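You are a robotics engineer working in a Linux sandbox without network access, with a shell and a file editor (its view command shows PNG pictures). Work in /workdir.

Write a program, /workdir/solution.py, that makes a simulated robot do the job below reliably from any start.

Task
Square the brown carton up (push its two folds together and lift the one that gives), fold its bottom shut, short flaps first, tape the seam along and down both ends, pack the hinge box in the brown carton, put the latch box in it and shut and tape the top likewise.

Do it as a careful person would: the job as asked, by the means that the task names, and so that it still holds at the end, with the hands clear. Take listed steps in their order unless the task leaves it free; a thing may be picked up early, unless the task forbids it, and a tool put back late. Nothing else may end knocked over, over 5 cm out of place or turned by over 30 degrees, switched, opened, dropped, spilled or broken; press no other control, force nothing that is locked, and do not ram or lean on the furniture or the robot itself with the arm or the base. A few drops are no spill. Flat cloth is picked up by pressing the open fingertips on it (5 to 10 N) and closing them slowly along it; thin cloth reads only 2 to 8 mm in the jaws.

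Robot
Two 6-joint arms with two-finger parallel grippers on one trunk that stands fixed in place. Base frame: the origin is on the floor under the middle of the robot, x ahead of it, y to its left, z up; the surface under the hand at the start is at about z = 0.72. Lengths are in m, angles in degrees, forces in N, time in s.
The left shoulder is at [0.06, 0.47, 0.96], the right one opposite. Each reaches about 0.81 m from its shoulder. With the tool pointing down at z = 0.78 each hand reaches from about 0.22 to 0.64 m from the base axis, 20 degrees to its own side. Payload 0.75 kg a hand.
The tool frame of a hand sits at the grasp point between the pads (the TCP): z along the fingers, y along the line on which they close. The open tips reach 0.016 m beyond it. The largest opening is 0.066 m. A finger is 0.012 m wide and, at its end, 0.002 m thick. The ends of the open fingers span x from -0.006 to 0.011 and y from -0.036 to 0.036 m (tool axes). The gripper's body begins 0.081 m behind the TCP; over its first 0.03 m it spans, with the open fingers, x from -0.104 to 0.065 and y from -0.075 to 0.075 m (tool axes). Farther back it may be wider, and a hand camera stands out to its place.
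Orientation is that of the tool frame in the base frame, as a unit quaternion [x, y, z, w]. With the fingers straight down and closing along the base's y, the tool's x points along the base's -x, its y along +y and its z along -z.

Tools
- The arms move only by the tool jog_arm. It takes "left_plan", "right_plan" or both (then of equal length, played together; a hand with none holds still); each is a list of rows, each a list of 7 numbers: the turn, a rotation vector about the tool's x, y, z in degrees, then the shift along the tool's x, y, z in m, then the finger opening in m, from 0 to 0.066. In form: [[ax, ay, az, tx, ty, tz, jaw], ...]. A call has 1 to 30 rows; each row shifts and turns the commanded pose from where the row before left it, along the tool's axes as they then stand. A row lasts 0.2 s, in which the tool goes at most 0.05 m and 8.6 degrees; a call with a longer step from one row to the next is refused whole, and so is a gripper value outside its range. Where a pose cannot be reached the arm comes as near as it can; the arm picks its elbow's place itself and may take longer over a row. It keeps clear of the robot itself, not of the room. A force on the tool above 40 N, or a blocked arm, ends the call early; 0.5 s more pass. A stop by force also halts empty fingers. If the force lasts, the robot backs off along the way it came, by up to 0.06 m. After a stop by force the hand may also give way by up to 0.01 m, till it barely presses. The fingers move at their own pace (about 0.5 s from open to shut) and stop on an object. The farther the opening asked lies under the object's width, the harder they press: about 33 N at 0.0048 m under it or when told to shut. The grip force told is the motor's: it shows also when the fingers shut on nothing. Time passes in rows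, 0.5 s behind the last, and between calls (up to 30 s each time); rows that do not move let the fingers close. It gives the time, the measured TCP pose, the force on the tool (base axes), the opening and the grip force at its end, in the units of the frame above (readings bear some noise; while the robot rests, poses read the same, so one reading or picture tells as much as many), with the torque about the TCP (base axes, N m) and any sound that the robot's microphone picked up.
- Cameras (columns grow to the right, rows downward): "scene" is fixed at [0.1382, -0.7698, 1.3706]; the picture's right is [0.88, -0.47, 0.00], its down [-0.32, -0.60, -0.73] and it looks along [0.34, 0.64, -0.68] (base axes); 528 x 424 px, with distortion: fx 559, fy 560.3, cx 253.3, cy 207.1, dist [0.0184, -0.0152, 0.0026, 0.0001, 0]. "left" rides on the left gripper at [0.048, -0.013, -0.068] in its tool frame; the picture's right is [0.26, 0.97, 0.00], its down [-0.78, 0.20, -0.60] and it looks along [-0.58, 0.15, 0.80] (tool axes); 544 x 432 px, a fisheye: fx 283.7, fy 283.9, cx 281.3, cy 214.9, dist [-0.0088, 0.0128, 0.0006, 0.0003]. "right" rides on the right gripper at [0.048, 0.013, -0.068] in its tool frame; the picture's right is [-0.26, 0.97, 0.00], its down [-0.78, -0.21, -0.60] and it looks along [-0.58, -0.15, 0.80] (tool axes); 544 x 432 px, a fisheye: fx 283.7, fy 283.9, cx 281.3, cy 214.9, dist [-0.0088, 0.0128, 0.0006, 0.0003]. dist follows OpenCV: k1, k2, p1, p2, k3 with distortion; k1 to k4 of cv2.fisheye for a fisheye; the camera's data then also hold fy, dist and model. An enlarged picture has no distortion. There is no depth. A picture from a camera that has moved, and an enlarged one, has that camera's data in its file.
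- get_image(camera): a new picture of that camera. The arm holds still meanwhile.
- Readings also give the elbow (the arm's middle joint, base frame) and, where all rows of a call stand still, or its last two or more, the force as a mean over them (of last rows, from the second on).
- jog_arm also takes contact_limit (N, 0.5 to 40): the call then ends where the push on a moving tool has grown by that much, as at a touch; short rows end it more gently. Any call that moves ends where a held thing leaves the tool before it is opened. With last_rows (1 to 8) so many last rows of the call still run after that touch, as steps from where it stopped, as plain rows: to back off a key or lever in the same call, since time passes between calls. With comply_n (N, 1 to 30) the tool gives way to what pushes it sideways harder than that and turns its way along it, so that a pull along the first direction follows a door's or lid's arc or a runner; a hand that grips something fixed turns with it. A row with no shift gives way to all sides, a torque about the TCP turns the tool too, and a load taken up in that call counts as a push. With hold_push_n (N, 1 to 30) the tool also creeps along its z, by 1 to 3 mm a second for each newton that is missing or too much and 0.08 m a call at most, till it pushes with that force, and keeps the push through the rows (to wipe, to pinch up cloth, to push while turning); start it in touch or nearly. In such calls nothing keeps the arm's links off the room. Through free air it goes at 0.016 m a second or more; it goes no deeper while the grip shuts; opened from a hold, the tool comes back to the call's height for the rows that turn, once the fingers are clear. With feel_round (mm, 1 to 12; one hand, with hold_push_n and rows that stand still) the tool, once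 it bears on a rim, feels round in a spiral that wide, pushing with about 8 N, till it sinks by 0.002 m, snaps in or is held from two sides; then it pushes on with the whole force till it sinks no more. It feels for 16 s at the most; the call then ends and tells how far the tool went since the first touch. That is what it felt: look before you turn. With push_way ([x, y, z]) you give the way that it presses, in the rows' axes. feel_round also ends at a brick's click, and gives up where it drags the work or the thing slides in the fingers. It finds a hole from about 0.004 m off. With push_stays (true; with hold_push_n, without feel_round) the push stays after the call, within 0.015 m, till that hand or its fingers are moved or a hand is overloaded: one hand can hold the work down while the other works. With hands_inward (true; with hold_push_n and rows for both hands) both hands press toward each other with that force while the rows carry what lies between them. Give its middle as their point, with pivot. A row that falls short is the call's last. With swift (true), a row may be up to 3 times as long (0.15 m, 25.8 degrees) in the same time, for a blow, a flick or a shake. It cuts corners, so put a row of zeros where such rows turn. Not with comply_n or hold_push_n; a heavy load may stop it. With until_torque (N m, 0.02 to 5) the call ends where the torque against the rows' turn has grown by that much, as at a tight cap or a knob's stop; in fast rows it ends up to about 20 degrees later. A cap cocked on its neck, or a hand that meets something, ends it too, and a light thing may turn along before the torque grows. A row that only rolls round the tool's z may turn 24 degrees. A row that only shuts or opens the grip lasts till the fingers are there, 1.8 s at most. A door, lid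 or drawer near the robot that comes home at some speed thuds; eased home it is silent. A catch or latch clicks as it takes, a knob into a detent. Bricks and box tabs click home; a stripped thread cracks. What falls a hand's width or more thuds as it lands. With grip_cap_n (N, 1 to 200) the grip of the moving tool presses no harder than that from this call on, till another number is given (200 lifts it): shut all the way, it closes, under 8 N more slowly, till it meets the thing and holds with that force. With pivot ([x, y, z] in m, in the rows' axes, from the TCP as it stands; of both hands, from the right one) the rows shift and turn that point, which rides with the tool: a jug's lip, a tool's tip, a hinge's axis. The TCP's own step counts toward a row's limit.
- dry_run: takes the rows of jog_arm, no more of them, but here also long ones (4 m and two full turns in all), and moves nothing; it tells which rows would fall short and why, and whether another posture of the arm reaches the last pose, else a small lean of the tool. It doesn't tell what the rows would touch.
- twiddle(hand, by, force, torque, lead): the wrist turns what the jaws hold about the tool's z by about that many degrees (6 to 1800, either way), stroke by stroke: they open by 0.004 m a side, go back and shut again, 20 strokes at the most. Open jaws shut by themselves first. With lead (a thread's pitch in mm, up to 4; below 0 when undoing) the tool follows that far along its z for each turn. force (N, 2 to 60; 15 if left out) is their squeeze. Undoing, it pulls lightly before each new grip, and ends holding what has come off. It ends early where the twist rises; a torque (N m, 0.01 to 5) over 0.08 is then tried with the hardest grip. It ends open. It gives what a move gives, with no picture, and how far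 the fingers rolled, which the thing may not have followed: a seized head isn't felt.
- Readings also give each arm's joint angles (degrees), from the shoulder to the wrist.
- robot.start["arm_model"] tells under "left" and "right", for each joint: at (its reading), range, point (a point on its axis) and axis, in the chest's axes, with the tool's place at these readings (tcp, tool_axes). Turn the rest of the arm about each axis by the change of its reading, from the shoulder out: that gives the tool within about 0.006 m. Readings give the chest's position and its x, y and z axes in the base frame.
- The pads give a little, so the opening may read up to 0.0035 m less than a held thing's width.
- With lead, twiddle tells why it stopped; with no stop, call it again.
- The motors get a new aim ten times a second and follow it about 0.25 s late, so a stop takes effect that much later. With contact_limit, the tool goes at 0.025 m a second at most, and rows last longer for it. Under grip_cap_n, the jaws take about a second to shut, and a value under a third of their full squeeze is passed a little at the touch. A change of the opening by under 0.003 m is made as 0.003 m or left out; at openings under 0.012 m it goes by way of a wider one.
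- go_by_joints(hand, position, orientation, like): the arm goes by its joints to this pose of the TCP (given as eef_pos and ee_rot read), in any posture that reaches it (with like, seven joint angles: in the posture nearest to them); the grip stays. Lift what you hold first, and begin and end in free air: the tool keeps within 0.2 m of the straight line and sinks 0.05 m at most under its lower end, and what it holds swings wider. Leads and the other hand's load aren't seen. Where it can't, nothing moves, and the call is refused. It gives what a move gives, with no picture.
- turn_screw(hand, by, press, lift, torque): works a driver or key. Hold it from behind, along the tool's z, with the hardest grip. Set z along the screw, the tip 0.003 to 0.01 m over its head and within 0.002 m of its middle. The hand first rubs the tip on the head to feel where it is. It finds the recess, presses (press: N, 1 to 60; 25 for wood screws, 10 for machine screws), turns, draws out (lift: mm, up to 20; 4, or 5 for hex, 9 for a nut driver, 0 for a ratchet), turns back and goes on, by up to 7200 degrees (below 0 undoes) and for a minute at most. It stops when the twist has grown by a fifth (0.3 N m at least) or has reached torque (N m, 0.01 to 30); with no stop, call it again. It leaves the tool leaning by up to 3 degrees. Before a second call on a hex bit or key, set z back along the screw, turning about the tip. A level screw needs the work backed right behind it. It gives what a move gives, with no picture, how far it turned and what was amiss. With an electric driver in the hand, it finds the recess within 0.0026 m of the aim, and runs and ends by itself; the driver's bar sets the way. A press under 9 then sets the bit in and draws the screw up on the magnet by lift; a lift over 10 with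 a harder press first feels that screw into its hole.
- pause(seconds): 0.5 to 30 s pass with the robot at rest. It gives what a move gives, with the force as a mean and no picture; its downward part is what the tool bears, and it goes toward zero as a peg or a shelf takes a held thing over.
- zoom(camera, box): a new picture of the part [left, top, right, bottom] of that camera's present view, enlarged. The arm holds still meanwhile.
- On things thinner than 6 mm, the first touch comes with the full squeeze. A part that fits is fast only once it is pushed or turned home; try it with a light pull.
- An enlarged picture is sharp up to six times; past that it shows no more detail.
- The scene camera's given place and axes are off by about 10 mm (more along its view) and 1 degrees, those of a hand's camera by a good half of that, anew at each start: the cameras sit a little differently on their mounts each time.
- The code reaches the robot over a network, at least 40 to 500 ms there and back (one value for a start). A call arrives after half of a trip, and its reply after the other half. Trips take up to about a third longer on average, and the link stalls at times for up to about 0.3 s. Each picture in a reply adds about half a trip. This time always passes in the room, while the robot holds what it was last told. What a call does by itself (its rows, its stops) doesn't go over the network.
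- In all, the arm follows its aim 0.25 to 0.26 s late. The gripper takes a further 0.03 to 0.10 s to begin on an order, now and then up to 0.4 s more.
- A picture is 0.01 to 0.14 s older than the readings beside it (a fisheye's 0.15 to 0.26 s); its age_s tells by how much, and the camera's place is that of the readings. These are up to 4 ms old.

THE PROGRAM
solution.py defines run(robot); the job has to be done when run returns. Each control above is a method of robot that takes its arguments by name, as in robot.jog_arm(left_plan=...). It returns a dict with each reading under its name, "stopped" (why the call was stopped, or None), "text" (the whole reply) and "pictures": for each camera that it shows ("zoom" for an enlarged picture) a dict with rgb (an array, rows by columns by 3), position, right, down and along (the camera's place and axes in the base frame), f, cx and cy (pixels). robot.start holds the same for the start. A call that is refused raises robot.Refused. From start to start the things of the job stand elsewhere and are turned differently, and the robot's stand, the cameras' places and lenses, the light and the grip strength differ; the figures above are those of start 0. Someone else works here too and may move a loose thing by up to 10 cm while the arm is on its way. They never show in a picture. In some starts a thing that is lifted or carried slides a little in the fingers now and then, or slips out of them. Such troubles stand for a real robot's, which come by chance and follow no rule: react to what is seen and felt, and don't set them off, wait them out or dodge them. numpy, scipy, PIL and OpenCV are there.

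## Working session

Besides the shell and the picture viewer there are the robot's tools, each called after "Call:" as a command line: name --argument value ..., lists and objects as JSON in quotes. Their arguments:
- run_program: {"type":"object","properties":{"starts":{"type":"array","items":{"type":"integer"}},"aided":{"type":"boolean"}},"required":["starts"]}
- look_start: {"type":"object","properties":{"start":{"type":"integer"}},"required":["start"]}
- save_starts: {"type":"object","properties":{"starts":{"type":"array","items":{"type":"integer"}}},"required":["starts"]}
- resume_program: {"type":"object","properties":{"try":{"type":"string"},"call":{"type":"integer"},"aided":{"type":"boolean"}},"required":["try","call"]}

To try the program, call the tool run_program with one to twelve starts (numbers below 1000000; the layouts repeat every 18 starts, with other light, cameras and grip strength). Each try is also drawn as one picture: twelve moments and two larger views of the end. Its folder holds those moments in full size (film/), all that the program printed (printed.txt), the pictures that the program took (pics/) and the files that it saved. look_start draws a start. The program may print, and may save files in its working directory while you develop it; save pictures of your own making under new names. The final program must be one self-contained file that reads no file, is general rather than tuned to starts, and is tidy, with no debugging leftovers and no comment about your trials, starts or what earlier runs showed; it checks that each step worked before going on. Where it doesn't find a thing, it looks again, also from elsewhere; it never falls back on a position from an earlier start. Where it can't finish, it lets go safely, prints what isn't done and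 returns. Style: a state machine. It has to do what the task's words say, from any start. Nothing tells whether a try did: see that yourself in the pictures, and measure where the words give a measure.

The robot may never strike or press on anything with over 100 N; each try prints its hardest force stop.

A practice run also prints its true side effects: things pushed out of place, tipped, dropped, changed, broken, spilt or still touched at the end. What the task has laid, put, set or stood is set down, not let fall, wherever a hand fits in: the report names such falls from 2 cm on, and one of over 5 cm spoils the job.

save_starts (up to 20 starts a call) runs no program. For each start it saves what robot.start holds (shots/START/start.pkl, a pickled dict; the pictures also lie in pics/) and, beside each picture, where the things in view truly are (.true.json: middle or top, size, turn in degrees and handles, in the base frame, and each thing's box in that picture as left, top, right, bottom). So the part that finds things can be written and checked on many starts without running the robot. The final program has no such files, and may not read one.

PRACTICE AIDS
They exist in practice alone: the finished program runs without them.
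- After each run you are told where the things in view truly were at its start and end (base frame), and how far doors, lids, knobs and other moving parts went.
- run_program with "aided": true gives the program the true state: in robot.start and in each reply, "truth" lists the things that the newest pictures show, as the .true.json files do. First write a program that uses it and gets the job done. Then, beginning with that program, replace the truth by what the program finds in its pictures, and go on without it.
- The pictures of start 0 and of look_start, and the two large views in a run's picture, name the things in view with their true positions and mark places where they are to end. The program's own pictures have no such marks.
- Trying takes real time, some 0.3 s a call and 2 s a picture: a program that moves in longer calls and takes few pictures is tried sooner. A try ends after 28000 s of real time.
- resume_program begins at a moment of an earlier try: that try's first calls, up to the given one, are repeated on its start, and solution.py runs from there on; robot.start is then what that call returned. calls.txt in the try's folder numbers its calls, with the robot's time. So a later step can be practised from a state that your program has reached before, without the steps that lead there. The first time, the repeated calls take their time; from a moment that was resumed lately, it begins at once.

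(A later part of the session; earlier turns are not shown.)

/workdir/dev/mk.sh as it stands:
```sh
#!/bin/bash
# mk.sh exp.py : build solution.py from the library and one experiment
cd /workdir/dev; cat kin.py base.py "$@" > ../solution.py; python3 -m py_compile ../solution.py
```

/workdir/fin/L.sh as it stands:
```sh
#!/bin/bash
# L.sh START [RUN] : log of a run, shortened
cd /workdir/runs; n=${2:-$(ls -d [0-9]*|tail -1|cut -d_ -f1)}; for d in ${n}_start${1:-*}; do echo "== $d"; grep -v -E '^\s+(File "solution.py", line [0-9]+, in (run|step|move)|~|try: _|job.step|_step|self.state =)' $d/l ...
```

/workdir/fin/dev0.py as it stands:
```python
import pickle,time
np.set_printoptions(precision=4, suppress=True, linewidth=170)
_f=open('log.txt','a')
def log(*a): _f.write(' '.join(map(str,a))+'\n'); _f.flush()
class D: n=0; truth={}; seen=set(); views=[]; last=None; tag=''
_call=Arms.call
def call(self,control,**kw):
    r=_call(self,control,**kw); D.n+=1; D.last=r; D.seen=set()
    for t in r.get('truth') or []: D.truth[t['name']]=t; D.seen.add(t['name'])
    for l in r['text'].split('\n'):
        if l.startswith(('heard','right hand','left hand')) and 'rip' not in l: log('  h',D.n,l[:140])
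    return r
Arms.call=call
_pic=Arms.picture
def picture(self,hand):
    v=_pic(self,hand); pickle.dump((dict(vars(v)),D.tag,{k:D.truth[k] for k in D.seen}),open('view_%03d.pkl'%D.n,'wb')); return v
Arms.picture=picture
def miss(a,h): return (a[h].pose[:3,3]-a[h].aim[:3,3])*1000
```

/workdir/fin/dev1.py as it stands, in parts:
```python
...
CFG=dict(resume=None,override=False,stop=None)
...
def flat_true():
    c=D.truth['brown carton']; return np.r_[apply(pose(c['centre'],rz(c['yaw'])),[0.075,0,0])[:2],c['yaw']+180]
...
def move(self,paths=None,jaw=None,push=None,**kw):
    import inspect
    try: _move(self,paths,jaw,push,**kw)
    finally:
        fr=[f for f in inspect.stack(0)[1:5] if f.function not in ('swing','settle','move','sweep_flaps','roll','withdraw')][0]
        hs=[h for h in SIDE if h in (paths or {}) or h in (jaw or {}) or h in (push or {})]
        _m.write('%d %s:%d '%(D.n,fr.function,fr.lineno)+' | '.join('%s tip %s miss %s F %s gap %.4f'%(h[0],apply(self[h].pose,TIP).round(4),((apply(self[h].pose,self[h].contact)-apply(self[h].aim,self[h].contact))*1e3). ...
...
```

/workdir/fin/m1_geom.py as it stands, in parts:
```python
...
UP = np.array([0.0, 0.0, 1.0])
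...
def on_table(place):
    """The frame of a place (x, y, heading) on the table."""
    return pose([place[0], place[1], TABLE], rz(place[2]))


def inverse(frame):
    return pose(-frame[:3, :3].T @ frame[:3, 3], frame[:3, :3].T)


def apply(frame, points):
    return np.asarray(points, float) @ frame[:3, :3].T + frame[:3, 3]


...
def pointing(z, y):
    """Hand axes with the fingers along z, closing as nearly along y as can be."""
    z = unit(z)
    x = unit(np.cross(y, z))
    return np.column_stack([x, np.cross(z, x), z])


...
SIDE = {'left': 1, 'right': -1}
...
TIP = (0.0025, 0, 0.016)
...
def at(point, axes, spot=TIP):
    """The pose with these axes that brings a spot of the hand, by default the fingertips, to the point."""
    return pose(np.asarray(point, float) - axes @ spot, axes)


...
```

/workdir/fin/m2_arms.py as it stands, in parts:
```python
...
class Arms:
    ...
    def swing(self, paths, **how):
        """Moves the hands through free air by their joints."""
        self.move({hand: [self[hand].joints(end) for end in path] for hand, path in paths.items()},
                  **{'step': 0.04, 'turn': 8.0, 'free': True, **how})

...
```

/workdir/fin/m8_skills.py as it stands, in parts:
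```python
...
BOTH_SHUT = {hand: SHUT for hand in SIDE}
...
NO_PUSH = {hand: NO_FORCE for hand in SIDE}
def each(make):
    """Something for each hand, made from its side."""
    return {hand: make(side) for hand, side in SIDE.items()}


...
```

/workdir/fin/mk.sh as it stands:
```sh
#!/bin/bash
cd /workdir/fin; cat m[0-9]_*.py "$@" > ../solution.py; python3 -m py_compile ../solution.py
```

Call:
resume_program --try "067_start2" --call 158 --aided true

```text
start 2: the program ran to its end; ended at 413 s after 51 calls; force stops 0; side effects: none; picture: runs/068_start2/film.png
truly, at the start (base frame, m): brown carton middle [0.417, -0.069, 0.722], turned -63.0 degrees; hinge box middle [0.287, 0.151, 0.734], turned -122.0 degrees; brown carton inside top [0.382, -0.087, 0.798], turned -63.0 degrees; latch box middle [0.49, 0.174, 0.737], turned 62.0 degrees; brown carton back bottom flap middle [0.412, -0.241, 0.731], turned to 0.0 degrees (shut 90.0, open 0.0); brown carton back wall middle [0.486, -0.202, 0.731], turned to 178.0 degrees (shut 90.0, open 0.0); brown carton back top flap middle [0.561, -0.164, 0.731], turned to 0.0 degrees (shut 90.0, open 0.0); brown carton front bottom flap middle [0.343, -0.108, 0.722], turned to 0.0 degrees (shut 90.0, open 0.0); brown carton left bottom flap middle [0.33, -0.075, 0.728], turned to 0.0 degrees (shut 90.0, open 0.0); brown carton left wall middle [0.401, -0.038, 0.728], turned to 2.0 degrees (shut 90.0, open 0.0); red tape gun middle [0.501, -0.4, 0.749], turned 3.0 degrees; brown carton front top flap middle [0.492, -0.031, 0.722], turned to 0.0 degrees (shut 90.0, open 0.0); brown carton left top flap middle [0.472, -0.001, 0.728], turned to 0.0 degrees (shut 90.0, open 0.0); leaflet middle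 [0.733, -0.05, 0.853], turned -82.0 degrees
truly, at the end (base frame, m): brown carton middle [0.407, 0.036, 0.722], turned -86.0 degrees; hinge box middle [0.298, 0.33, 0.734], turned 0.0 degrees; brown carton inside top [0.367, 0.034, 0.798], turned -86.0 degrees; latch box middle [0.541, 0.295, 0.737], turned 90.0 degrees; brown carton left wall middle [0.399, 0.148, 0.799], turned to 90.2 degrees (shut 90.0, open 0.0); brown carton left top flap middle [0.479, 0.154, 0.799], turned to 0.0 degrees (shut 90.0, open 0.0); brown carton left bottom flap middle [0.32, 0.143, 0.799], turned to 0.0 degrees (shut 90.0, open 0.0); brown carton back wall middle [0.407, 0.037, 0.875], turned to 89.8 degrees (shut 90.0, open 0.0); brown carton back top flap middle [0.49, 0.043, 0.875], turned to 0.0 degrees (shut 90.0, open 0.0); brown carton back bottom flap middle [0.323, 0.032, 0.875], turned to 0.0 degrees (shut 90.0, open 0.0); brown carton right wall middle [0.414, -0.075, 0.799], turned to 90.2 degrees (shut 90.0, open 0.0); brown carton right bottom flap middle [0.334, -0.08, 0.799], turned to -0.0 degrees (shut 90.0, open 0.0); brown carton right top flap middle [0.494, -0.07, 0.799], turned to -0.0 degrees (shut 90.0, open 0.0); brown carton front top flap middle [0.49, 0.042, 0.722], turned to 0.1 degrees (shut 90.0, open 0.0); brown carton front bottom flap middle [0.323, 0.031, 0.722], turned to 0.3 degrees (shut 90.0, open 0.0); leaflet middle [0.733, -0.05, 0.853], turned -82.0 degrees
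truly, parts that move: brown carton back bottom flap turns from 90 (shut) to 0 (open) degrees: 0 at the start, 0 to 0 on the way, 0 at the end; brown carton back wall turns from 90 (shut) to 0 (open) degrees: 178 at the start, 45 to 178 on the way, 89.8 at the end; brown carton back top flap turns from 90 (shut) to 0 (open) degrees: 0 at the start, 0 to 0 on the way, 0 at the end; brown carton front bottom flap turns from 90 (shut) to 0 (open) degrees: 0 at the start, 0 to 0.3 on the way, 0.3 at the end; brown carton left bottom flap turns from 90 (shut) to 0 (open) degrees: 0 at the start, 0 to 0 on the way, 0 at the end; brown carton left wall turns from 90 (shut) to 0 (open) degrees: 2 at the start, 2 to 135 on the way, 90.2 at the end; brown carton front top flap turns from 90 (shut) to 0 (open) degrees: 0 at the start, 0 to 0.1 on the way, 0.1 at the end; brown carton left top flap turns from 90 (shut) to 0 (open) degrees: 0 at the start, 0 to 0 on the way, 0 at the end
```

```bash
cd /workdir/fin; ./L.sh 2 | sed -n '14,50p' | cut -c1-125
```

```text
170 tr [0.409, 0.038, 0.722] -87.0 0 sh 2.0 l [405 154 721] F[-7 5 6] r [ 429 -219 726] F[-9 -4 6]
171 tr [0.409, 0.04, 0.722] -86.0 0 sh 2.0 l [405 153 720] F[-6 7 7] r [ 429 -217 725] F[-4 -4 4]
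172 tr [0.41, 0.04, 0.722] -87.0 0 sh 2.0 l [406 153 719] F[-9 10 9] r [ 430 -217 725] F[-2 -8 4]
173 tr [0.41, 0.04, 0.722] -87.0 0 sh 2.0 l [406 153 719] F[-9 13 8] r [ 431 -217 725] F[ -4 -12 4]
174 tr [0.411, 0.04, 0.722] -86.0 0 sh 2.0 l [407 153 719] F[-8 15 11] r [ 431 -217 724] F[ -4 -17 3]
175 tr [0.412, 0.04, 0.724] -86.0 1 sh 2.0 l [408 153 719] F[-7 14 9] r [ 434 -216 731] F[ 9 -10 -9]
176 tr [0.412, 0.04, 0.726] -86.0 2 sh 2.0 l [408 153 719] F[-7 14 9] r [ 433 -216 738] F[ 10 -10 -9]
177 tr [0.412, 0.04, 0.727] -87.0 3 sh 2.0 l [408 153 719] F[-8 14 11] r [ 432 -216 743] F[ 8 -11 -9]
178 tr [0.412, 0.041, 0.729] -86.0 3 sh 2.0 l [408 153 719] F[-6 15 11] r [ 432 -216 747] F[ 9 -12 -8]
179 tr [0.412, 0.041, 0.73] -86.0 4 sh 2.0 l [408 153 719] F[-7 15 10] r [ 432 -215 750] F[ 8 -10 -8]
180 tr [0.411, 0.042, 0.736] -87.0 7 sh 2.0 l [409 154 719] F[6 0 1] r [ 430 -212 773] F[ 6 -6 -8]
181 tr [0.412, 0.044, 0.742] -87.0 10 sh 2.0 l [408 155 719] F[4 3 2] r [ 432 -208 791] F[ -1 -12 -6]
182 tr [0.413, 0.048, 0.748] -86.0 14 sh 2.0 l [409 157 719] F[3 6 6] r [ 437 -200 813] F[ -1 -21 -3]
183 tr [0.414, 0.048, 0.741] -86.0 10 sh 18.3 l [409 159 719] F[4 4 4] r [ 436 -189 832] F[ -2 -14 -1]
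184 tr [0.41, 0.044, 0.723] -88.0 0 sh 51.8 l [408 157 719] F[ 4 1 -1] r [ 422 -156 842] F[-2 -4 -5]
185 tr [0.41, 0.043, 0.722] -87.0 0 sh 60.4 l [408 157 719] F[2 2 1] r [ 422 -139 853] F[-3 -3 -5]
186 tr [0.41, 0.043, 0.722] -87.0 0 sh 68.2 l [408 157 719] F[3 2 0] r [ 420 -121 862] F[-9 -8 2]
187 tr [0.41, 0.043, 0.722] -87.0 0 sh 75.5 l [407 157 719] F[3 4 0] r [ 420 -103 868] F[ -9 -10 8]
188 tr [0.41, 0.043, 0.723] -87.0 0 sh 83.5 l [407 157 719] F[3 2 0] r [419 -83 872] F[-8 -9 7]
189 tr [0.41, 0.043, 0.722] -87.0 0 sh 83.3 l [405 175 747] F[ 8 -4 -9] r [419 -82 872] F[-7 -8 8]
190 tr [0.41, 0.043, 0.722] -87.0 0 sh 83.4 l [403 177 803] F[ 6 -3 -7] r [419 -82 872] F[-6 -8 8]
191 tr [0.41, 0.043, 0.722] -87.0 0 sh 83.5 l [404 177 859] F[ 0 0 -8] r [419 -82 872] F[-7 -7 7]
192 tr [0.41, 0.043, 0.722] -87.0 0 sh 83.5 l [404 177 877] F[ 0 0 -8] r [419 -82 872] F[-6 -6 8]
193 tr [0.41, 0.043, 0.722] -87.0 0 sh 90.6 l [405 177 878] F[ 2 0 -8] r [418 -63 873] F[-7 -8 8]
194 tr [0.41, 0.043, 0.722] -87.0 0 sh 97.9 l [405 177 879] F[ 3 0 -7] r [417 -44 872] F[-6 -7 7]
195 tr [0.41, 0.043, 0.722] -87.0 0 sh 106.4 l [405 177 879] F[ 3 -1 -6] r [416 -22 868] F[-7 -7 6]
196 tr [0.41, 0.043, 0.722] -87.0 0 sh 114.0 l [405 176 880] F[ 2 -1 -6] r [415 -4 861] F[-6 -6 8]
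197 tr [0.41, 0.043, 0.722] -87.0 0 sh 121.8 l [405 176 880] F[ 4 -1 -6] r [413 14 852] F[-7 -7 7]
198 tr [0.407, 0.033, 0.722] -86.0 0 sh 134.1 l [405 176 880] F[ 4 -2 -5] r [410 30 833] F[-8 -9 5]
199 tr [0.408, 0.04, 0.722] -86.0 0 sh 135.0 l [405 176 881] F[ 4 -1 -4] r [415 39 831] F[ -8 -13 10]
201 tr [0.407, 0.036, 0.722] -86.0 0 sh 130.2 l [405 175 882] F[ 4 -1 -5] r [409 26 840] F[10 10 -1]
202 tr [0.407, 0.036, 0.722] -86.0 0 sh 122.1 l [405 175 883] F[ 4 -2 -4] r [410 8 852] F[10 11 -1]
203 tr [0.407, 0.036, 0.722] -86.0 0 sh 113.3 l [405 175 883] F[ 3 -1 -4] r [411 -12 862] F[10 10 -3]
204 tr [0.407, 0.036, 0.722] -86.0 0 sh 104.0 l [405 175 883] F[ 5 -2 -4] r [413 -35 870] F[10 10 -2]
205 tr [0.407, 0.036, 0.722] -86.0 0 sh 94.6 l [405 175 883] F[ 1 -2 -4] r [414 -59 873] F[ 9 9 -1]
206 tr [0.407, 0.036, 0.722] -86.0 0 sh 90.2 l [405 175 884] F[ 2 -1 -3] r [416 -78 881] F[ 9 8 -4]
207 tr [0.407, 0.036, 0.722] -86.0 0 sh 90.2 l [405 175 884] F[ 2 -2 -3] r [416 -91 896] F[10 8 -3]
```

```bash
cd /workdir/fin; cat > x4.py <<'E'
def square(arms, place):
    axes = {'left': pointing([-0.85, 0, -1], [1, 0, -0.85]), 'right': pointing([0.8, 0, -1], [1, 0, 0.8])}
    sh=lambda: D.truth['brown carton left wall']['now']
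    first=True
    for hl,hr in CFG['variants']:
        T=D.G@on_table(flat_true()); frame=on_table((T[0,3],T[1,3],np.degrees(np.arctan2(T[1,0],T[0,0]))))
        def tip_at(hand, point): return frame @ at(point, axes[hand])
        def tip(hand): return apply(inverse(frame) @ arms[hand].pose, TIP)
        def beside(distance, z): return {hand: [tip_at(hand, [side * distance, 0, z])] for hand, side in SIDE.items()}
        if first:
            arms.swing(beside(0.21, 0.16), jaw=BOTH_SHUT)
            arms.move(beside(0.215, 0.015), step=0.02, free=True)
            arms.move(beside(0.215, -0.003), step=0.005, push=each(lambda side: -5 * UP), hold=2)
            floor={h:tip(h)[2] for h in SIDE}; first=False; log('floor',floor)
        height = {'left': floor['left'] + hl, 'right': floor['right'] + hr}
        aims = {h:np.array([s*0.21,0,height[h]+0.002]) for h,s in SIDE.items()}
        arms.move({h:[tip_at(h,a)] for h,a in aims.items()},step=0.004,push=NO_PUSH,free=True)
        for i in range(7):
            for h,s in SIDE.items(): aims[h]+=[-s*0.0045,-0.2*tip(h)[1],(0.7 if i<5 else 0)*(height[h]-tip(h)[2])]
            arms.move({h:[tip_at(h,a)] for h,a in aims.items()},hold=1)
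            if i==4: got={h:round((tip(h)[2]-floor[h])*1e3,1) for h in SIDE}
        aims['right'][0]+=0.004
        arms.move({'right':[tip_at('right',aims['right'])]})
        base=aims['right'].copy(); aims['right'][2]+=0.035
        arms.move({'right':[tip_at('right',aims['right'])]},step=0.004)
        out=[]
        for i in range(14):
            F=[int(abs(D.last[h+'_wrist_force'][1])) for h in SIDE]; lag=(aims['right'][0]-tip('right')[0]+tip('left')[0]-aims['left'][0])*1e3
            out.append('%d/%d,%d'%(lag,*F))
            if sh()>3.5 or max(F)>31: break
            aims['left'][0]-=0.002; aims['right'][0]+=0.003
            arms.move({h:[tip_at(h,a)] for h,a in aims.items()})
        log('V',hl,hr,got,'sh',sh(),'tilt',D.truth['brown carton']['tilt'],'z',round(tip('right')[2],3),*out[-4:])
        arms.move({'right':[tip_at('right',base),tip_at('right',[-0.215,0,0.012])],'left':[tip_at('left',[0.18,0,height['left']]),tip_at('left',[0.215,0,0.012])]},step=0.005)
        log('  after',sh(),flat_true())
    raise RuntimeError('end')
E
echo "CFG.update(resume=('067_start2',158),steps=1,variants=[(0.0005,0.0045),(0.0005,0.0065),(0.0005,0.008),(0.002,0.0065),(0.0005,0.003),(0.0005,0.0095),(0.0035,0.008),(0.0005,0.0045)])" > cfg.py; ./mk.sh dev0.py dev1.py x4.py
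```

```text
(no output)
```

Call:
resume_program --try "067_start2" --call 158 --aided true

```text
start 2: the program ran to its end; ended at 477 s after 91 calls; force stops 1, the hardest at 40 N; side effects: none; picture: runs/069_start2/film.png
truly, at the start (base frame, m): brown carton middle [0.417, -0.069, 0.722], turned -63.0 degrees; hinge box middle [0.287, 0.151, 0.734], turned -122.0 degrees; brown carton inside top [0.382, -0.087, 0.798], turned -63.0 degrees; latch box middle [0.49, 0.174, 0.737], turned 62.0 degrees; brown carton back bottom flap middle [0.412, -0.241, 0.731], turned to 0.0 degrees (shut 90.0, open 0.0); brown carton back wall middle [0.486, -0.202, 0.731], turned to 178.0 degrees (shut 90.0, open 0.0); brown carton back top flap middle [0.561, -0.164, 0.731], turned to 0.0 degrees (shut 90.0, open 0.0); brown carton front bottom flap middle [0.343, -0.108, 0.722], turned to 0.0 degrees (shut 90.0, open 0.0); brown carton left bottom flap middle [0.33, -0.075, 0.728], turned to 0.0 degrees (shut 90.0, open 0.0); brown carton left wall middle [0.401, -0.038, 0.728], turned to 2.0 degrees (shut 90.0, open 0.0); red tape gun middle [0.501, -0.4, 0.749], turned 3.0 degrees; brown carton front top flap middle [0.492, -0.031, 0.722], turned to 0.0 degrees (shut 90.0, open 0.0); brown carton left top flap middle [0.472, -0.001, 0.728], turned to 0.0 degrees (shut 90.0, open 0.0); leaflet middle [0.733, -0.05, 0.853], turned -82.0 degrees
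truly, at the end (base frame, m): brown carton middle [0.418, 0.166, 0.722], turned -80.0 degrees; hinge box middle [0.298, 0.33, 0.734], turned 0.0 degrees; brown carton inside top [0.379, 0.159, 0.798], turned -80.0 degrees; latch box middle [0.551, 0.358, 0.737], turned 74.0 degrees; red tape gun middle [0.423, -0.551, 0.749], turned 8.0 degrees; brown carton left wall middle [0.413, 0.201, 0.728], turned to 2.0 degrees (shut 90.0, open 0.0); brown carton left bottom flap middle [0.334, 0.187, 0.728], turned to 0.1 degrees (shut 90.0, open 0.0); brown carton left top flap middle [0.491, 0.214, 0.728], turned to -0.0 degrees (shut 90.0, open 0.0); brown carton front bottom flap middle [0.336, 0.152, 0.722], turned to 0.1 degrees (shut 90.0, open 0.0); brown carton front top flap middle [0.501, 0.18, 0.722], turned to 0.4 degrees (shut 90.0, open 0.0)
truly, parts that move: brown carton back bottom flap turns from 90 (shut) to 0 (open) degrees: 0 at the start, 0 to 0.2 on the way, 0.2 at the end; brown carton back wall turns from 90 (shut) to 0 (open) degrees: 178 at the start, 168.7 to 178 on the way, 178 at the end; brown carton back top flap turns from 90 (shut) to 0 (open) degrees: 0 at the start, 0 to 0.1 on the way, 0.1 at the end; brown carton front bottom flap turns from 90 (shut) to 0 (open) degrees: 0 at the start, 0 to 0.2 on the way, 0.1 at the end; brown carton left bottom flap turns from 90 (shut) to 0 (open) degrees: 0 at the start, 0 to 0.1 on the way, 0.1 at the end; brown carton left wall turns from 90 (shut) to 0 (open) degrees: 2 at the start, 2 to 11.3 on the way, 2 at the end; brown carton front top flap turns from 90 (shut) to 0 (open) degrees: 0 at the start, 0 to 0.5 on the way, 0.4 at the end; brown carton left top flap turns from 90 (shut) to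 0 (open) degrees: 0 at the start, -0.1 to 0 on the way, -0 at the end
While squaring the carton up: the arm was stopped: stopped in row 1 (left hand): the force on the tool passed its limit at 40 N (the readings are from after the stop); the commanded pose is now the measured one.
```

```bash
cd /workdir/fin; ./L.sh 2 | sed 's/np.float64//g' | grep -E '^V|after|floor|!!' | cut -c1-150
```

```text
floor {'left': (-0.0012897397544201165), 'right': (-0.00045025180763649114)}
V 0.0005 0.0045 {'left': (0.5), 'right': (4.3)} sh 2.0 tilt 5 z 0.034 64/15,17 69/20,16 74/23,21 79/25,23
 after 2.0 [ 0.4235 0.0083 95. ]
V 0.0005 0.0065 {'left': (0.7), 'right': (6.6)} sh 2.0 tilt 0 z 0.04 22/6,5 22/6,5 23/8,4 22/8,5
 after 2.0 [ 0.4248 0.0464 96. ]
V 0.0005 0.008 {'left': (0.9), 'right': (9.0)} sh 11.3 tilt 1 z 0.037 24/15,12 29/18,16 35/21,18 38/22,18
 after 2.0 [ 0.4221 0.0816 97. ]
 !! 245 While squaring the carton up: the arm was stopped: stopped in row 1 (left hand): the force on the tool passed its limit at 40 N (the readings 
```

```bash
cd /workdir/fin; ls -la; wc -l m[0-9]_*.py; cat m0_* 2>/dev/null | head -50; cat m1_geom.py
```

```text
total 212
drwxr-xr-x 2 agent agent  4096 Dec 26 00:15 .
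drwxr-xr-x 9 agent agent  4096 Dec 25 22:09 ..
-rw-r--r-- 1 agent agent   530 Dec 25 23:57 H.py
-rwxr-xr-x 1 agent agent   342 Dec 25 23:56 L.sh
-rw-r--r-- 1 agent agent   319 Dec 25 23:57 V.py
-rw-r--r-- 1 agent agent   181 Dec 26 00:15 cfg.py
-rw-r--r-- 1 agent agent   837 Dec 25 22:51 dev0.py
-rw-r--r-- 1 agent agent  8153 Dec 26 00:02 dev1.py
-rw-r--r-- 1 agent agent  1052 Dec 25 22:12 geo.py
-rw-r--r-- 1 agent agent  2303 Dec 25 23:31 lib.py
-rw-r--r-- 1 agent agent  5543 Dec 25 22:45 m1_geom.py
-rw-r--r-- 1 agent agent  8480 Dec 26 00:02 m2_arms.py
-rw-r--r-- 1 agent agent  3042 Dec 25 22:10 m3_view.py
-rw-r--r-- 1 agent agent  5946 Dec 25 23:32 m4_shape.py
-rw-r--r-- 1 agent agent 17369 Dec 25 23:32 m5_fit.py
-rw-r--r-- 1 agent agent  2880 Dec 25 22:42 m6_views.py
-rw-r--r-- 1 agent agent  4719 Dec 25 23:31 m7_hands.py
-rw-r--r-- 1 agent agent 14369 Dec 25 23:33 m8_skills.py
-rw-r--r-- 1 agent agent 11750 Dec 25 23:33 m9_job.py
-rwxr-xr-x 1 agent agent   105 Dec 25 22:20 mk.sh
-rw-r--r-- 1 agent agent  3940 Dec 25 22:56 sim.py
-rw-r--r-- 1 agent agent   956 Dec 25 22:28 t1.py
-rw-r--r-- 1 agent agent   866 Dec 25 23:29 t10.py
-rw-r--r-- 1 agent agent   791 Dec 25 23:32 t11.py
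-rw-r--r-- 1 agent agent   252 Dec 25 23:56 t12.py
-rw-r--r-- 1 agent agent  1722 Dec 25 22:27 t2.py
-rw-r--r-- 1 agent agent   785 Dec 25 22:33 t3.py
-rw-r--r-- 1 agent agent   725 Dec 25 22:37 t4.py
-rw-r--r-- 1 agent agent  1001 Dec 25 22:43 t5.py
-rw-r--r-- 1 agent agent   321 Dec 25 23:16 t6.py
-rw-r--r-- 1 agent agent   725 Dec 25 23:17 t7.py
-rw-r--r-- 1 agent agent   312 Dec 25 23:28 t8.py
-rw-r--r-- 1 agent agent   387 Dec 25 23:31 t9.py
-rw-r--r-- 1 agent agent  4054 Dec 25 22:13 views.py
-rw-r--r-- 1 agent agent   934 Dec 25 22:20 x1.py
-rw-r--r-- 1 agent agent  1144 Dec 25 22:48 x2.py
-rw-r--r-- 1 agent agent  1325 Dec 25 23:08 x3.py
-rw-r--r-- 1 agent agent  2452 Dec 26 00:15 x4.py
  180 m1_geom.py
  175 m2_arms.py
   62 m3_view.py
  148 m4_shape.py
  328 m5_fit.py
   42 m6_views.py
  101 m7_hands.py
  296 m8_skills.py
  298 m9_job.py
 1630 total
"""Sets up a flat carton, shuts and tapes its bottom, packs two boxes in it, and shuts and tapes its top.

Lengths are in metres, angles in degrees and forces in newtons. A pose is a 4 x 4 matrix in the base frame.
"""
import itertools
import math
from collections import Counter
from dataclasses import dataclass, replace
from enum import Enum

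import cv2
import numpy as np
from scipy.ndimage import map_coordinates
from scipy.spatial.transform import Rotation


class StepFailed(Exception):
    """A step did not do what it should; it may be tried again."""


# ---------------------------------------------------------------- geometry

TABLE = 0.72
UP = np.array([0.0, 0.0, 1.0])


def unit(v):
    v = np.asarray(v, float)
    return v / np.maximum(np.linalg.norm(v, axis=-1, keepdims=True), 1e-12)


def sin(angle):
    return math.sin(math.radians(angle))


def cos(angle):
    return math.cos(math.radians(angle))


def wrap(angle, period=360.0):
    return (angle + period / 2) % period - period / 2


def rx(angle):
    c, s = cos(angle), sin(angle)
    return np.array([[1, 0, 0], [0, c, -s], [0, s, c]])


def ry(angle):
    c, s = cos(angle), sin(angle)
    return np.array([[c, 0, s], [0, 1, 0], [-s, 0, c]])


def rz(angle):
    c, s = cos(angle), sin(angle)
    return np.array([[c, -s, 0], [s, c, 0], [0, 0, 1]])


def turned(vector):
    return Rotation.from_rotvec(vector, degrees=True).as_matrix()


def turn_of(axes):
    return Rotation.from_matrix(axes).as_rotvec(degrees=True)


def pose(point=(0, 0, 0), axes=np.eye(3)):
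    result = np.eye(4)
    result[:3, :3], result[:3, 3] = axes, point
    return result


def on_table(place):
    """The frame of a place (x, y, heading) on the table."""
    return pose([place[0], place[1], TABLE], rz(place[2]))


def inverse(frame):
    return pose(-frame[:3, :3].T @ frame[:3, 3], frame[:3, :3].T)


def apply(frame, points):
    return np.asarray(points, float) @ frame[:3, :3].T + frame[:3, 3]


def shifted(frame, by):
    return pose(frame[:3, 3] + by, frame[:3, :3])


def raised(frame, by):
    return shifted(frame, UP * by)


def backed(frame, by):
    """A hand's pose drawn back along its fingers."""
    return frame @ pose([0, 0, -by])


def blend(a, b, share):
    return pose(a[:3, 3] + (b[:3, 3] - a[:3, 3]) * share,
                a[:3, :3] @ turned(turn_of(a[:3, :3].T @ b[:3, :3]) * share))


def apart(a, b):
    """The distance and the angle between two poses."""
    cosine = (np.trace(a[:3, :3].T @ b[:3, :3]) - 1) / 2
    return np.array([np.linalg.norm(b[:3, 3] - a[:3, 3]), math.degrees(math.acos(min(1, max(-1, cosine))))])


def near(place, other, distance, angle):
    return math.dist(place[:2], other[:2]) < distance and abs(wrap(place[2] - other[2])) < angle


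def pointing(z, y):
    """Hand axes with the fingers along z, closing as nearly along y as can be."""
    z = unit(z)
    x = unit(np.cross(y, z))
    return np.column_stack([x, np.cross(z, x), z])


# ---------------------------------------------------------------- kinematics

SIDE = {'left': 1, 'right': -1}
LIMITS = np.array([[-175, 175], [-104, 70], [2, 178], [-175, 175], [-105, 126], [-175, 175]], float)
UPPER_ARM, FOREARM, HAND, CRANK = 0.30594, 0.3, 0.1997, 11.31
FLANGE = ry(90)
DOWN = pointing([0, 0, -1], [0, 1, 0])
TIP = (0.0025, 0, 0.016)
OPEN, SHUT = 0.066, 0.0


def at(point, axes, spot=TIP):
    """The pose with these axes that brings a spot of the hand, by default the fingertips, to the point."""
    return pose(np.asarray(point, float) - axes @ spot, axes)


def shoulder(hand):
    return np.array([0.06, 0.47 * SIDE[hand], 0.96])


def chain(hand, q):
    """The frames after each of the six joints, and that of the tool."""
    s = SIDE[hand]
    frames = [pose(shoulder(hand), rz(-s * q[0]))]
    for point, axes in (([0, 0, 0], ry(q[1])), ([0.06, 0, 0.3], ry(q[2] - 90)), ([0.2, 0, 0], rx(-s * q[3])),
                        ([0.1, 0, 0], ry(q[4])), ([0.1047, 0, 0], rx(-s * q[5])), ([HAND - 0.1047, 0, 0], FLANGE)):
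        frames.append(frames[-1] @ pose(point, axes))
    return frames


def forward(hand, q):
    return chain(hand, q)[-1]


def stretch(hand, target):
    """From the shoulder to the wrist."""
    return target[:3, 3] - HAND * target[:3, 2] - shoulder(hand)


def joints(hand, target, like=None):
    """Joint angles for a tool pose, elbow up, with the wrist bent forward or as near as can be to other angles."""
    s, wrist = SIDE[hand], stretch(hand, target)
    d = np.linalg.norm(wrist)
    if d > UPPER_ARM + FOREARM - 1e-4:
        raise StepFailed(f'a pose lies out of reach of the {hand} hand')
    heading = math.degrees(math.atan2(wrist[1], wrist[0]))
    at_shoulder = math.degrees(math.acos((UPPER_ARM ** 2 + d * d - FOREARM ** 2) / (2 * UPPER_ARM * d)))
    at_elbow = math.degrees(math.acos((UPPER_ARM ** 2 + FOREARM ** 2 - d * d) / (2 * UPPER_ARM * FOREARM)))
    lift = math.degrees(math.atan2(math.hypot(*wrist[:2]), wrist[2])) - at_shoulder - CRANK
    elbow = 180 - at_elbow + CRANK
    m = (rz(heading) @ ry(lift + elbow - 90)).T @ target[:3, :3] @ FLANGE.T
    twist, bend, roll = np.degrees([math.atan2(m[1, 0], -m[2, 0]), math.acos(min(1, max(-1, m[0, 0]))),
                                    math.atan2(m[0, 1], m[0, 2])])
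    q = np.array([-s * heading, lift, elbow, -s * twist, bend, -s * roll])
    if like is None:
        return q
    postures = [like + wrap(v - like) for v in (q, q * [1, 1, 1, 1, -1, 1] + [0, 0, 0, 180, 0, 180])]
    return min(postures, key=lambda v: np.abs(v - like).sum())
```

```bash
cd /workdir/fin; cat m2_arms.py
```

```text
# ---------------------------------------------------------------- the arms

FRICTION = np.array([0.155, 0.45, 0.29, 0.125, 0.25, 0.19])  # degrees by which each joint trails its command
FRICTION_UNDER_LOAD = np.array([0, 0.075, 0.027, 0.125, 0, 0])  # more of that for each N m of weight
SAG = np.array([0, 0.08, -0.03, 0.2, 0.16, 0])  # degrees for each N m of the arm's own weight
SOFTNESS = np.array([0.23, 0.42, 0.18, 0.7, 0.3, 3.0])  # degrees for each N m from outside
NO_FORCE = np.zeros(3)
ROWS = 30  # the most that one call takes


class Arm:
    """What is known of one arm. Its joint angles and poses are true ones: readings with the known errors undone."""

    def __init__(self, hand, reply):
        self.hand = hand
        self.offset, self.stand = np.zeros(6), pose()
        self.update(reply)
        self.mount = inverse(self.pose) @ told_pose(reply['pictures'][hand])
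        self.jaw = min(self.gap, OPEN)
        self.contact = TIP
        self.weight = (NO_FORCE, TIP)
        self.take_stock()

    def update(self, reply):
        read = pose(reply[f'{self.hand}_eef_pos'], Rotation.from_quat(reply[f'{self.hand}_ee_rot']).as_matrix())
        self.reading = joints(self.hand, read, np.delete(reply[f'{self.hand}_joint angles'], 2))
        self.gap = max(float(reply[f'{self.hand}_finger_gap']), 0.0)

    def take_stock(self):
        """Starts afresh from where the arm stands, as the robot does after a stop."""
        self.goal, self.command = self.q, forward(self.hand, self.reading)
        self.drag, self.push = np.zeros(6), NO_FORCE

    def set_errors(self, offset, stand, mount):
        self.goal = self.goal + offset - self.offset
        self.offset, self.stand, self.mount = offset, stand, mount

    @property
    def q(self):
        return self.reading + self.offset

    @property
    def pose(self):
        return self.stand @ forward(self.hand, self.q)

    @property
    def aim(self):
        return self.stand @ forward(self.hand, self.goal)

    def joints(self, target):
        return target if target.ndim == 1 else joints(self.hand, inverse(self.stand) @ target)

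    def command_for(self, q, push):
        """The command that brings the soft, rubbing joints to q, with the hand pushing as asked."""
        frames, s = chain(self.hand, q), SIDE[self.hand]
        points = np.array([frame[:3, 3] for frame in frames[:6]])
        axes = np.array([frame[:3, k] * sign for frame, k, sign in zip(frames, (2, 1, 1, 0, 1, 0), (-s, 1, 1, -s, 1, -s))])

        def torque(force, point):
            return (np.cross(point - points, force) * axes).sum(1)

        own = (torque(-10 * UP, apply(frames[-1], [0, 0, -0.1])) * [0, 1, 1, 1, 1, 0]
               + torque(-UP, points[4]) * [0, 8, 5, 0, 0, 0] + torque(-UP, points[2]) * [0, 7, 0, 0, 0, 0])
        outer = sum(torque(force, apply(frames[-1], spot)) for force, spot in ((push, self.contact), self.weight))
        lead = self.drag * (FRICTION + np.abs(own) * FRICTION_UNDER_LOAD) - own * SAG + outer * SOFTNESS
        return forward(self.hand, q - self.offset + lead)

    def row(self, q, push):
        """The row of a plan that leads on to q."""
        self.drag = np.clip(self.drag + (q - self.goal) / 0.25, -1, 1)
        target = self.command_for(q, push)
        target = blend(self.command, target, 1 / max(1, *(apart(self.command, target) / [0.049, 8.5])))
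        change = inverse(self.command) @ target
        self.goal, self.command, self.push = q, target, push
        return [*map(float, turn_of(change[:3, :3])), *map(float, change[:3, 3]), float(self.jaw)]

    def between(self, start, end, share, like):
        """Joint angles on the way to a pose (in a straight line) or to other joint angles (by the joints)."""
        if end.ndim == 1:
            return start + (end - start) * share
        return joints(self.hand, blend(forward(self.hand, start), inverse(self.stand) @ end, share), like)


class Arms:
    """Moves the two arms along paths, and takes pictures with their cameras."""

    def __init__(self, robot):
        self.robot = robot
        self.arm = {hand: Arm(hand, robot.start) for hand in SIDE}
        self.heard = ''

    def __getitem__(self, hand):
        return self.arm[hand]

    def call(self, control, **arguments):
        try:
            reply = getattr(self.robot, control)(**arguments)
        except self.robot.Refused as refusal:
            raise StepFailed(f'the robot refused: {refusal}') from refusal
        if 'left_eef_pos' in reply:
            for arm in self.arm.values():
                arm.update(reply)
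        self.heard += ' '.join(line for line in reply['text'].split('\n') if line.startswith('heard'))
        return reply

    def plan(self, paths, step, turn):
        """Joint angles, row by row, that take the hands through their paths in step with each other."""
        rows = {hand: [self[hand].goal] for hand in paths}
        for i in range(max(map(len, paths.values()))):
            legs = {hand: (rows[hand][-1], path[min(i, len(path) - 1)]) for hand, path in paths.items()}
            count = 1
            for hand, leg in legs.items():
                way = [forward(hand, self[hand].between(*leg, share, leg[0])) for share in np.linspace(0, 1, 7)]
                count = max(count, *(math.ceil(max(6 * apart(a, b) / [step, turn]) - 1e-6) for a, b in zip(way, way[1:])))
            for hand, leg in legs.items():
                for j in range(1, count + 1):
                    rows[hand].append(self[hand].between(*leg, j / count, rows[hand][-1]))
        for hand, angles in rows.items():
            readings = np.array(angles) - self[hand].offset
            if (readings < LIMITS[:, 0]).any() or (readings > LIMITS[:, 1]).any():
                raise StepFailed(f'a path leads beyond a joint limit of the {hand} arm')
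        return {hand: angles[1:] for hand, angles in rows.items()}

    def move(self, paths=None, jaw=None, push=None, step=0.03, turn=7.0, hold=0, free=False):
        """Moves the hands through their paths: lists of poses or of joint angles.

        The push of a hand grows evenly to the given force. free says that the path ends in free air, so that the
        place where the arm comes to rest tells what the command has to make up for.
        """
        paths, jaw, push = dict(paths or {}), jaw or {}, push or {}
        for hand in (*jaw, *push):
            paths.setdefault(hand, [self[hand].goal])
        rows = self.plan(paths, step, turn)
        moving = len(next(iter(rows.values())))
        pushes = {hand: (self[hand].push, np.asarray(push.get(hand, self[hand].push), float)) for hand in rows}
        for hand, opening in jaw.items():
            self[hand].jaw = opening
        for first in range(0, moving + hold, ROWS):
            plans = {}
            for hand, angles in rows.items():
                before, after = pushes[hand]
                indices = [min(i, moving - 1) for i in range(first, min(first + ROWS, moving + hold))]
                plans[f'{hand}_plan'] = [self[hand].row(angles[i], before + (after - before) * (i + 1) / moving)
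                                         for i in indices]
            reply = self.call('jog_arm', **plans)
            if reply['stopped']:
                for hand in rows:
                    self[hand].take_stock()
                raise StepFailed(f'the arm was stopped: {reply["stopped"]}')
        if free:
            for arm in map(self.arm.get, rows):
                arm.command = blend(arm.command, arm.command_for(arm.q, arm.push), 0.6)

    def swing(self, paths, **how):
        """Moves the hands through free air by their joints."""
        self.move({hand: [self[hand].joints(end) for end in path] for hand, path in paths.items()},
                  **{'step': 0.04, 'turn': 8.0, 'free': True, **how})

    def settle(self, *hands):
        """Makes up for what the hands, in free air, lack of their aim."""
        goals = {hand: [self[hand].goal] for hand in hands}
        for arm in map(self.arm.get, hands):
            arm.goal = arm.q + 0.15 * (arm.goal - arm.q)
            arm.command = arm.command_for(arm.goal, arm.push)
        self.move(goals, hold=1)

    def pause(self, seconds):
        self.call('pause', seconds=seconds)

    def picture(self, hand):
        picture = self.call('get_image', camera=hand)['pictures'][hand]
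        arm = self[hand]
        return View(hand, picture, arm.reading, arm.pose, arm.mount, arm.gap)
```

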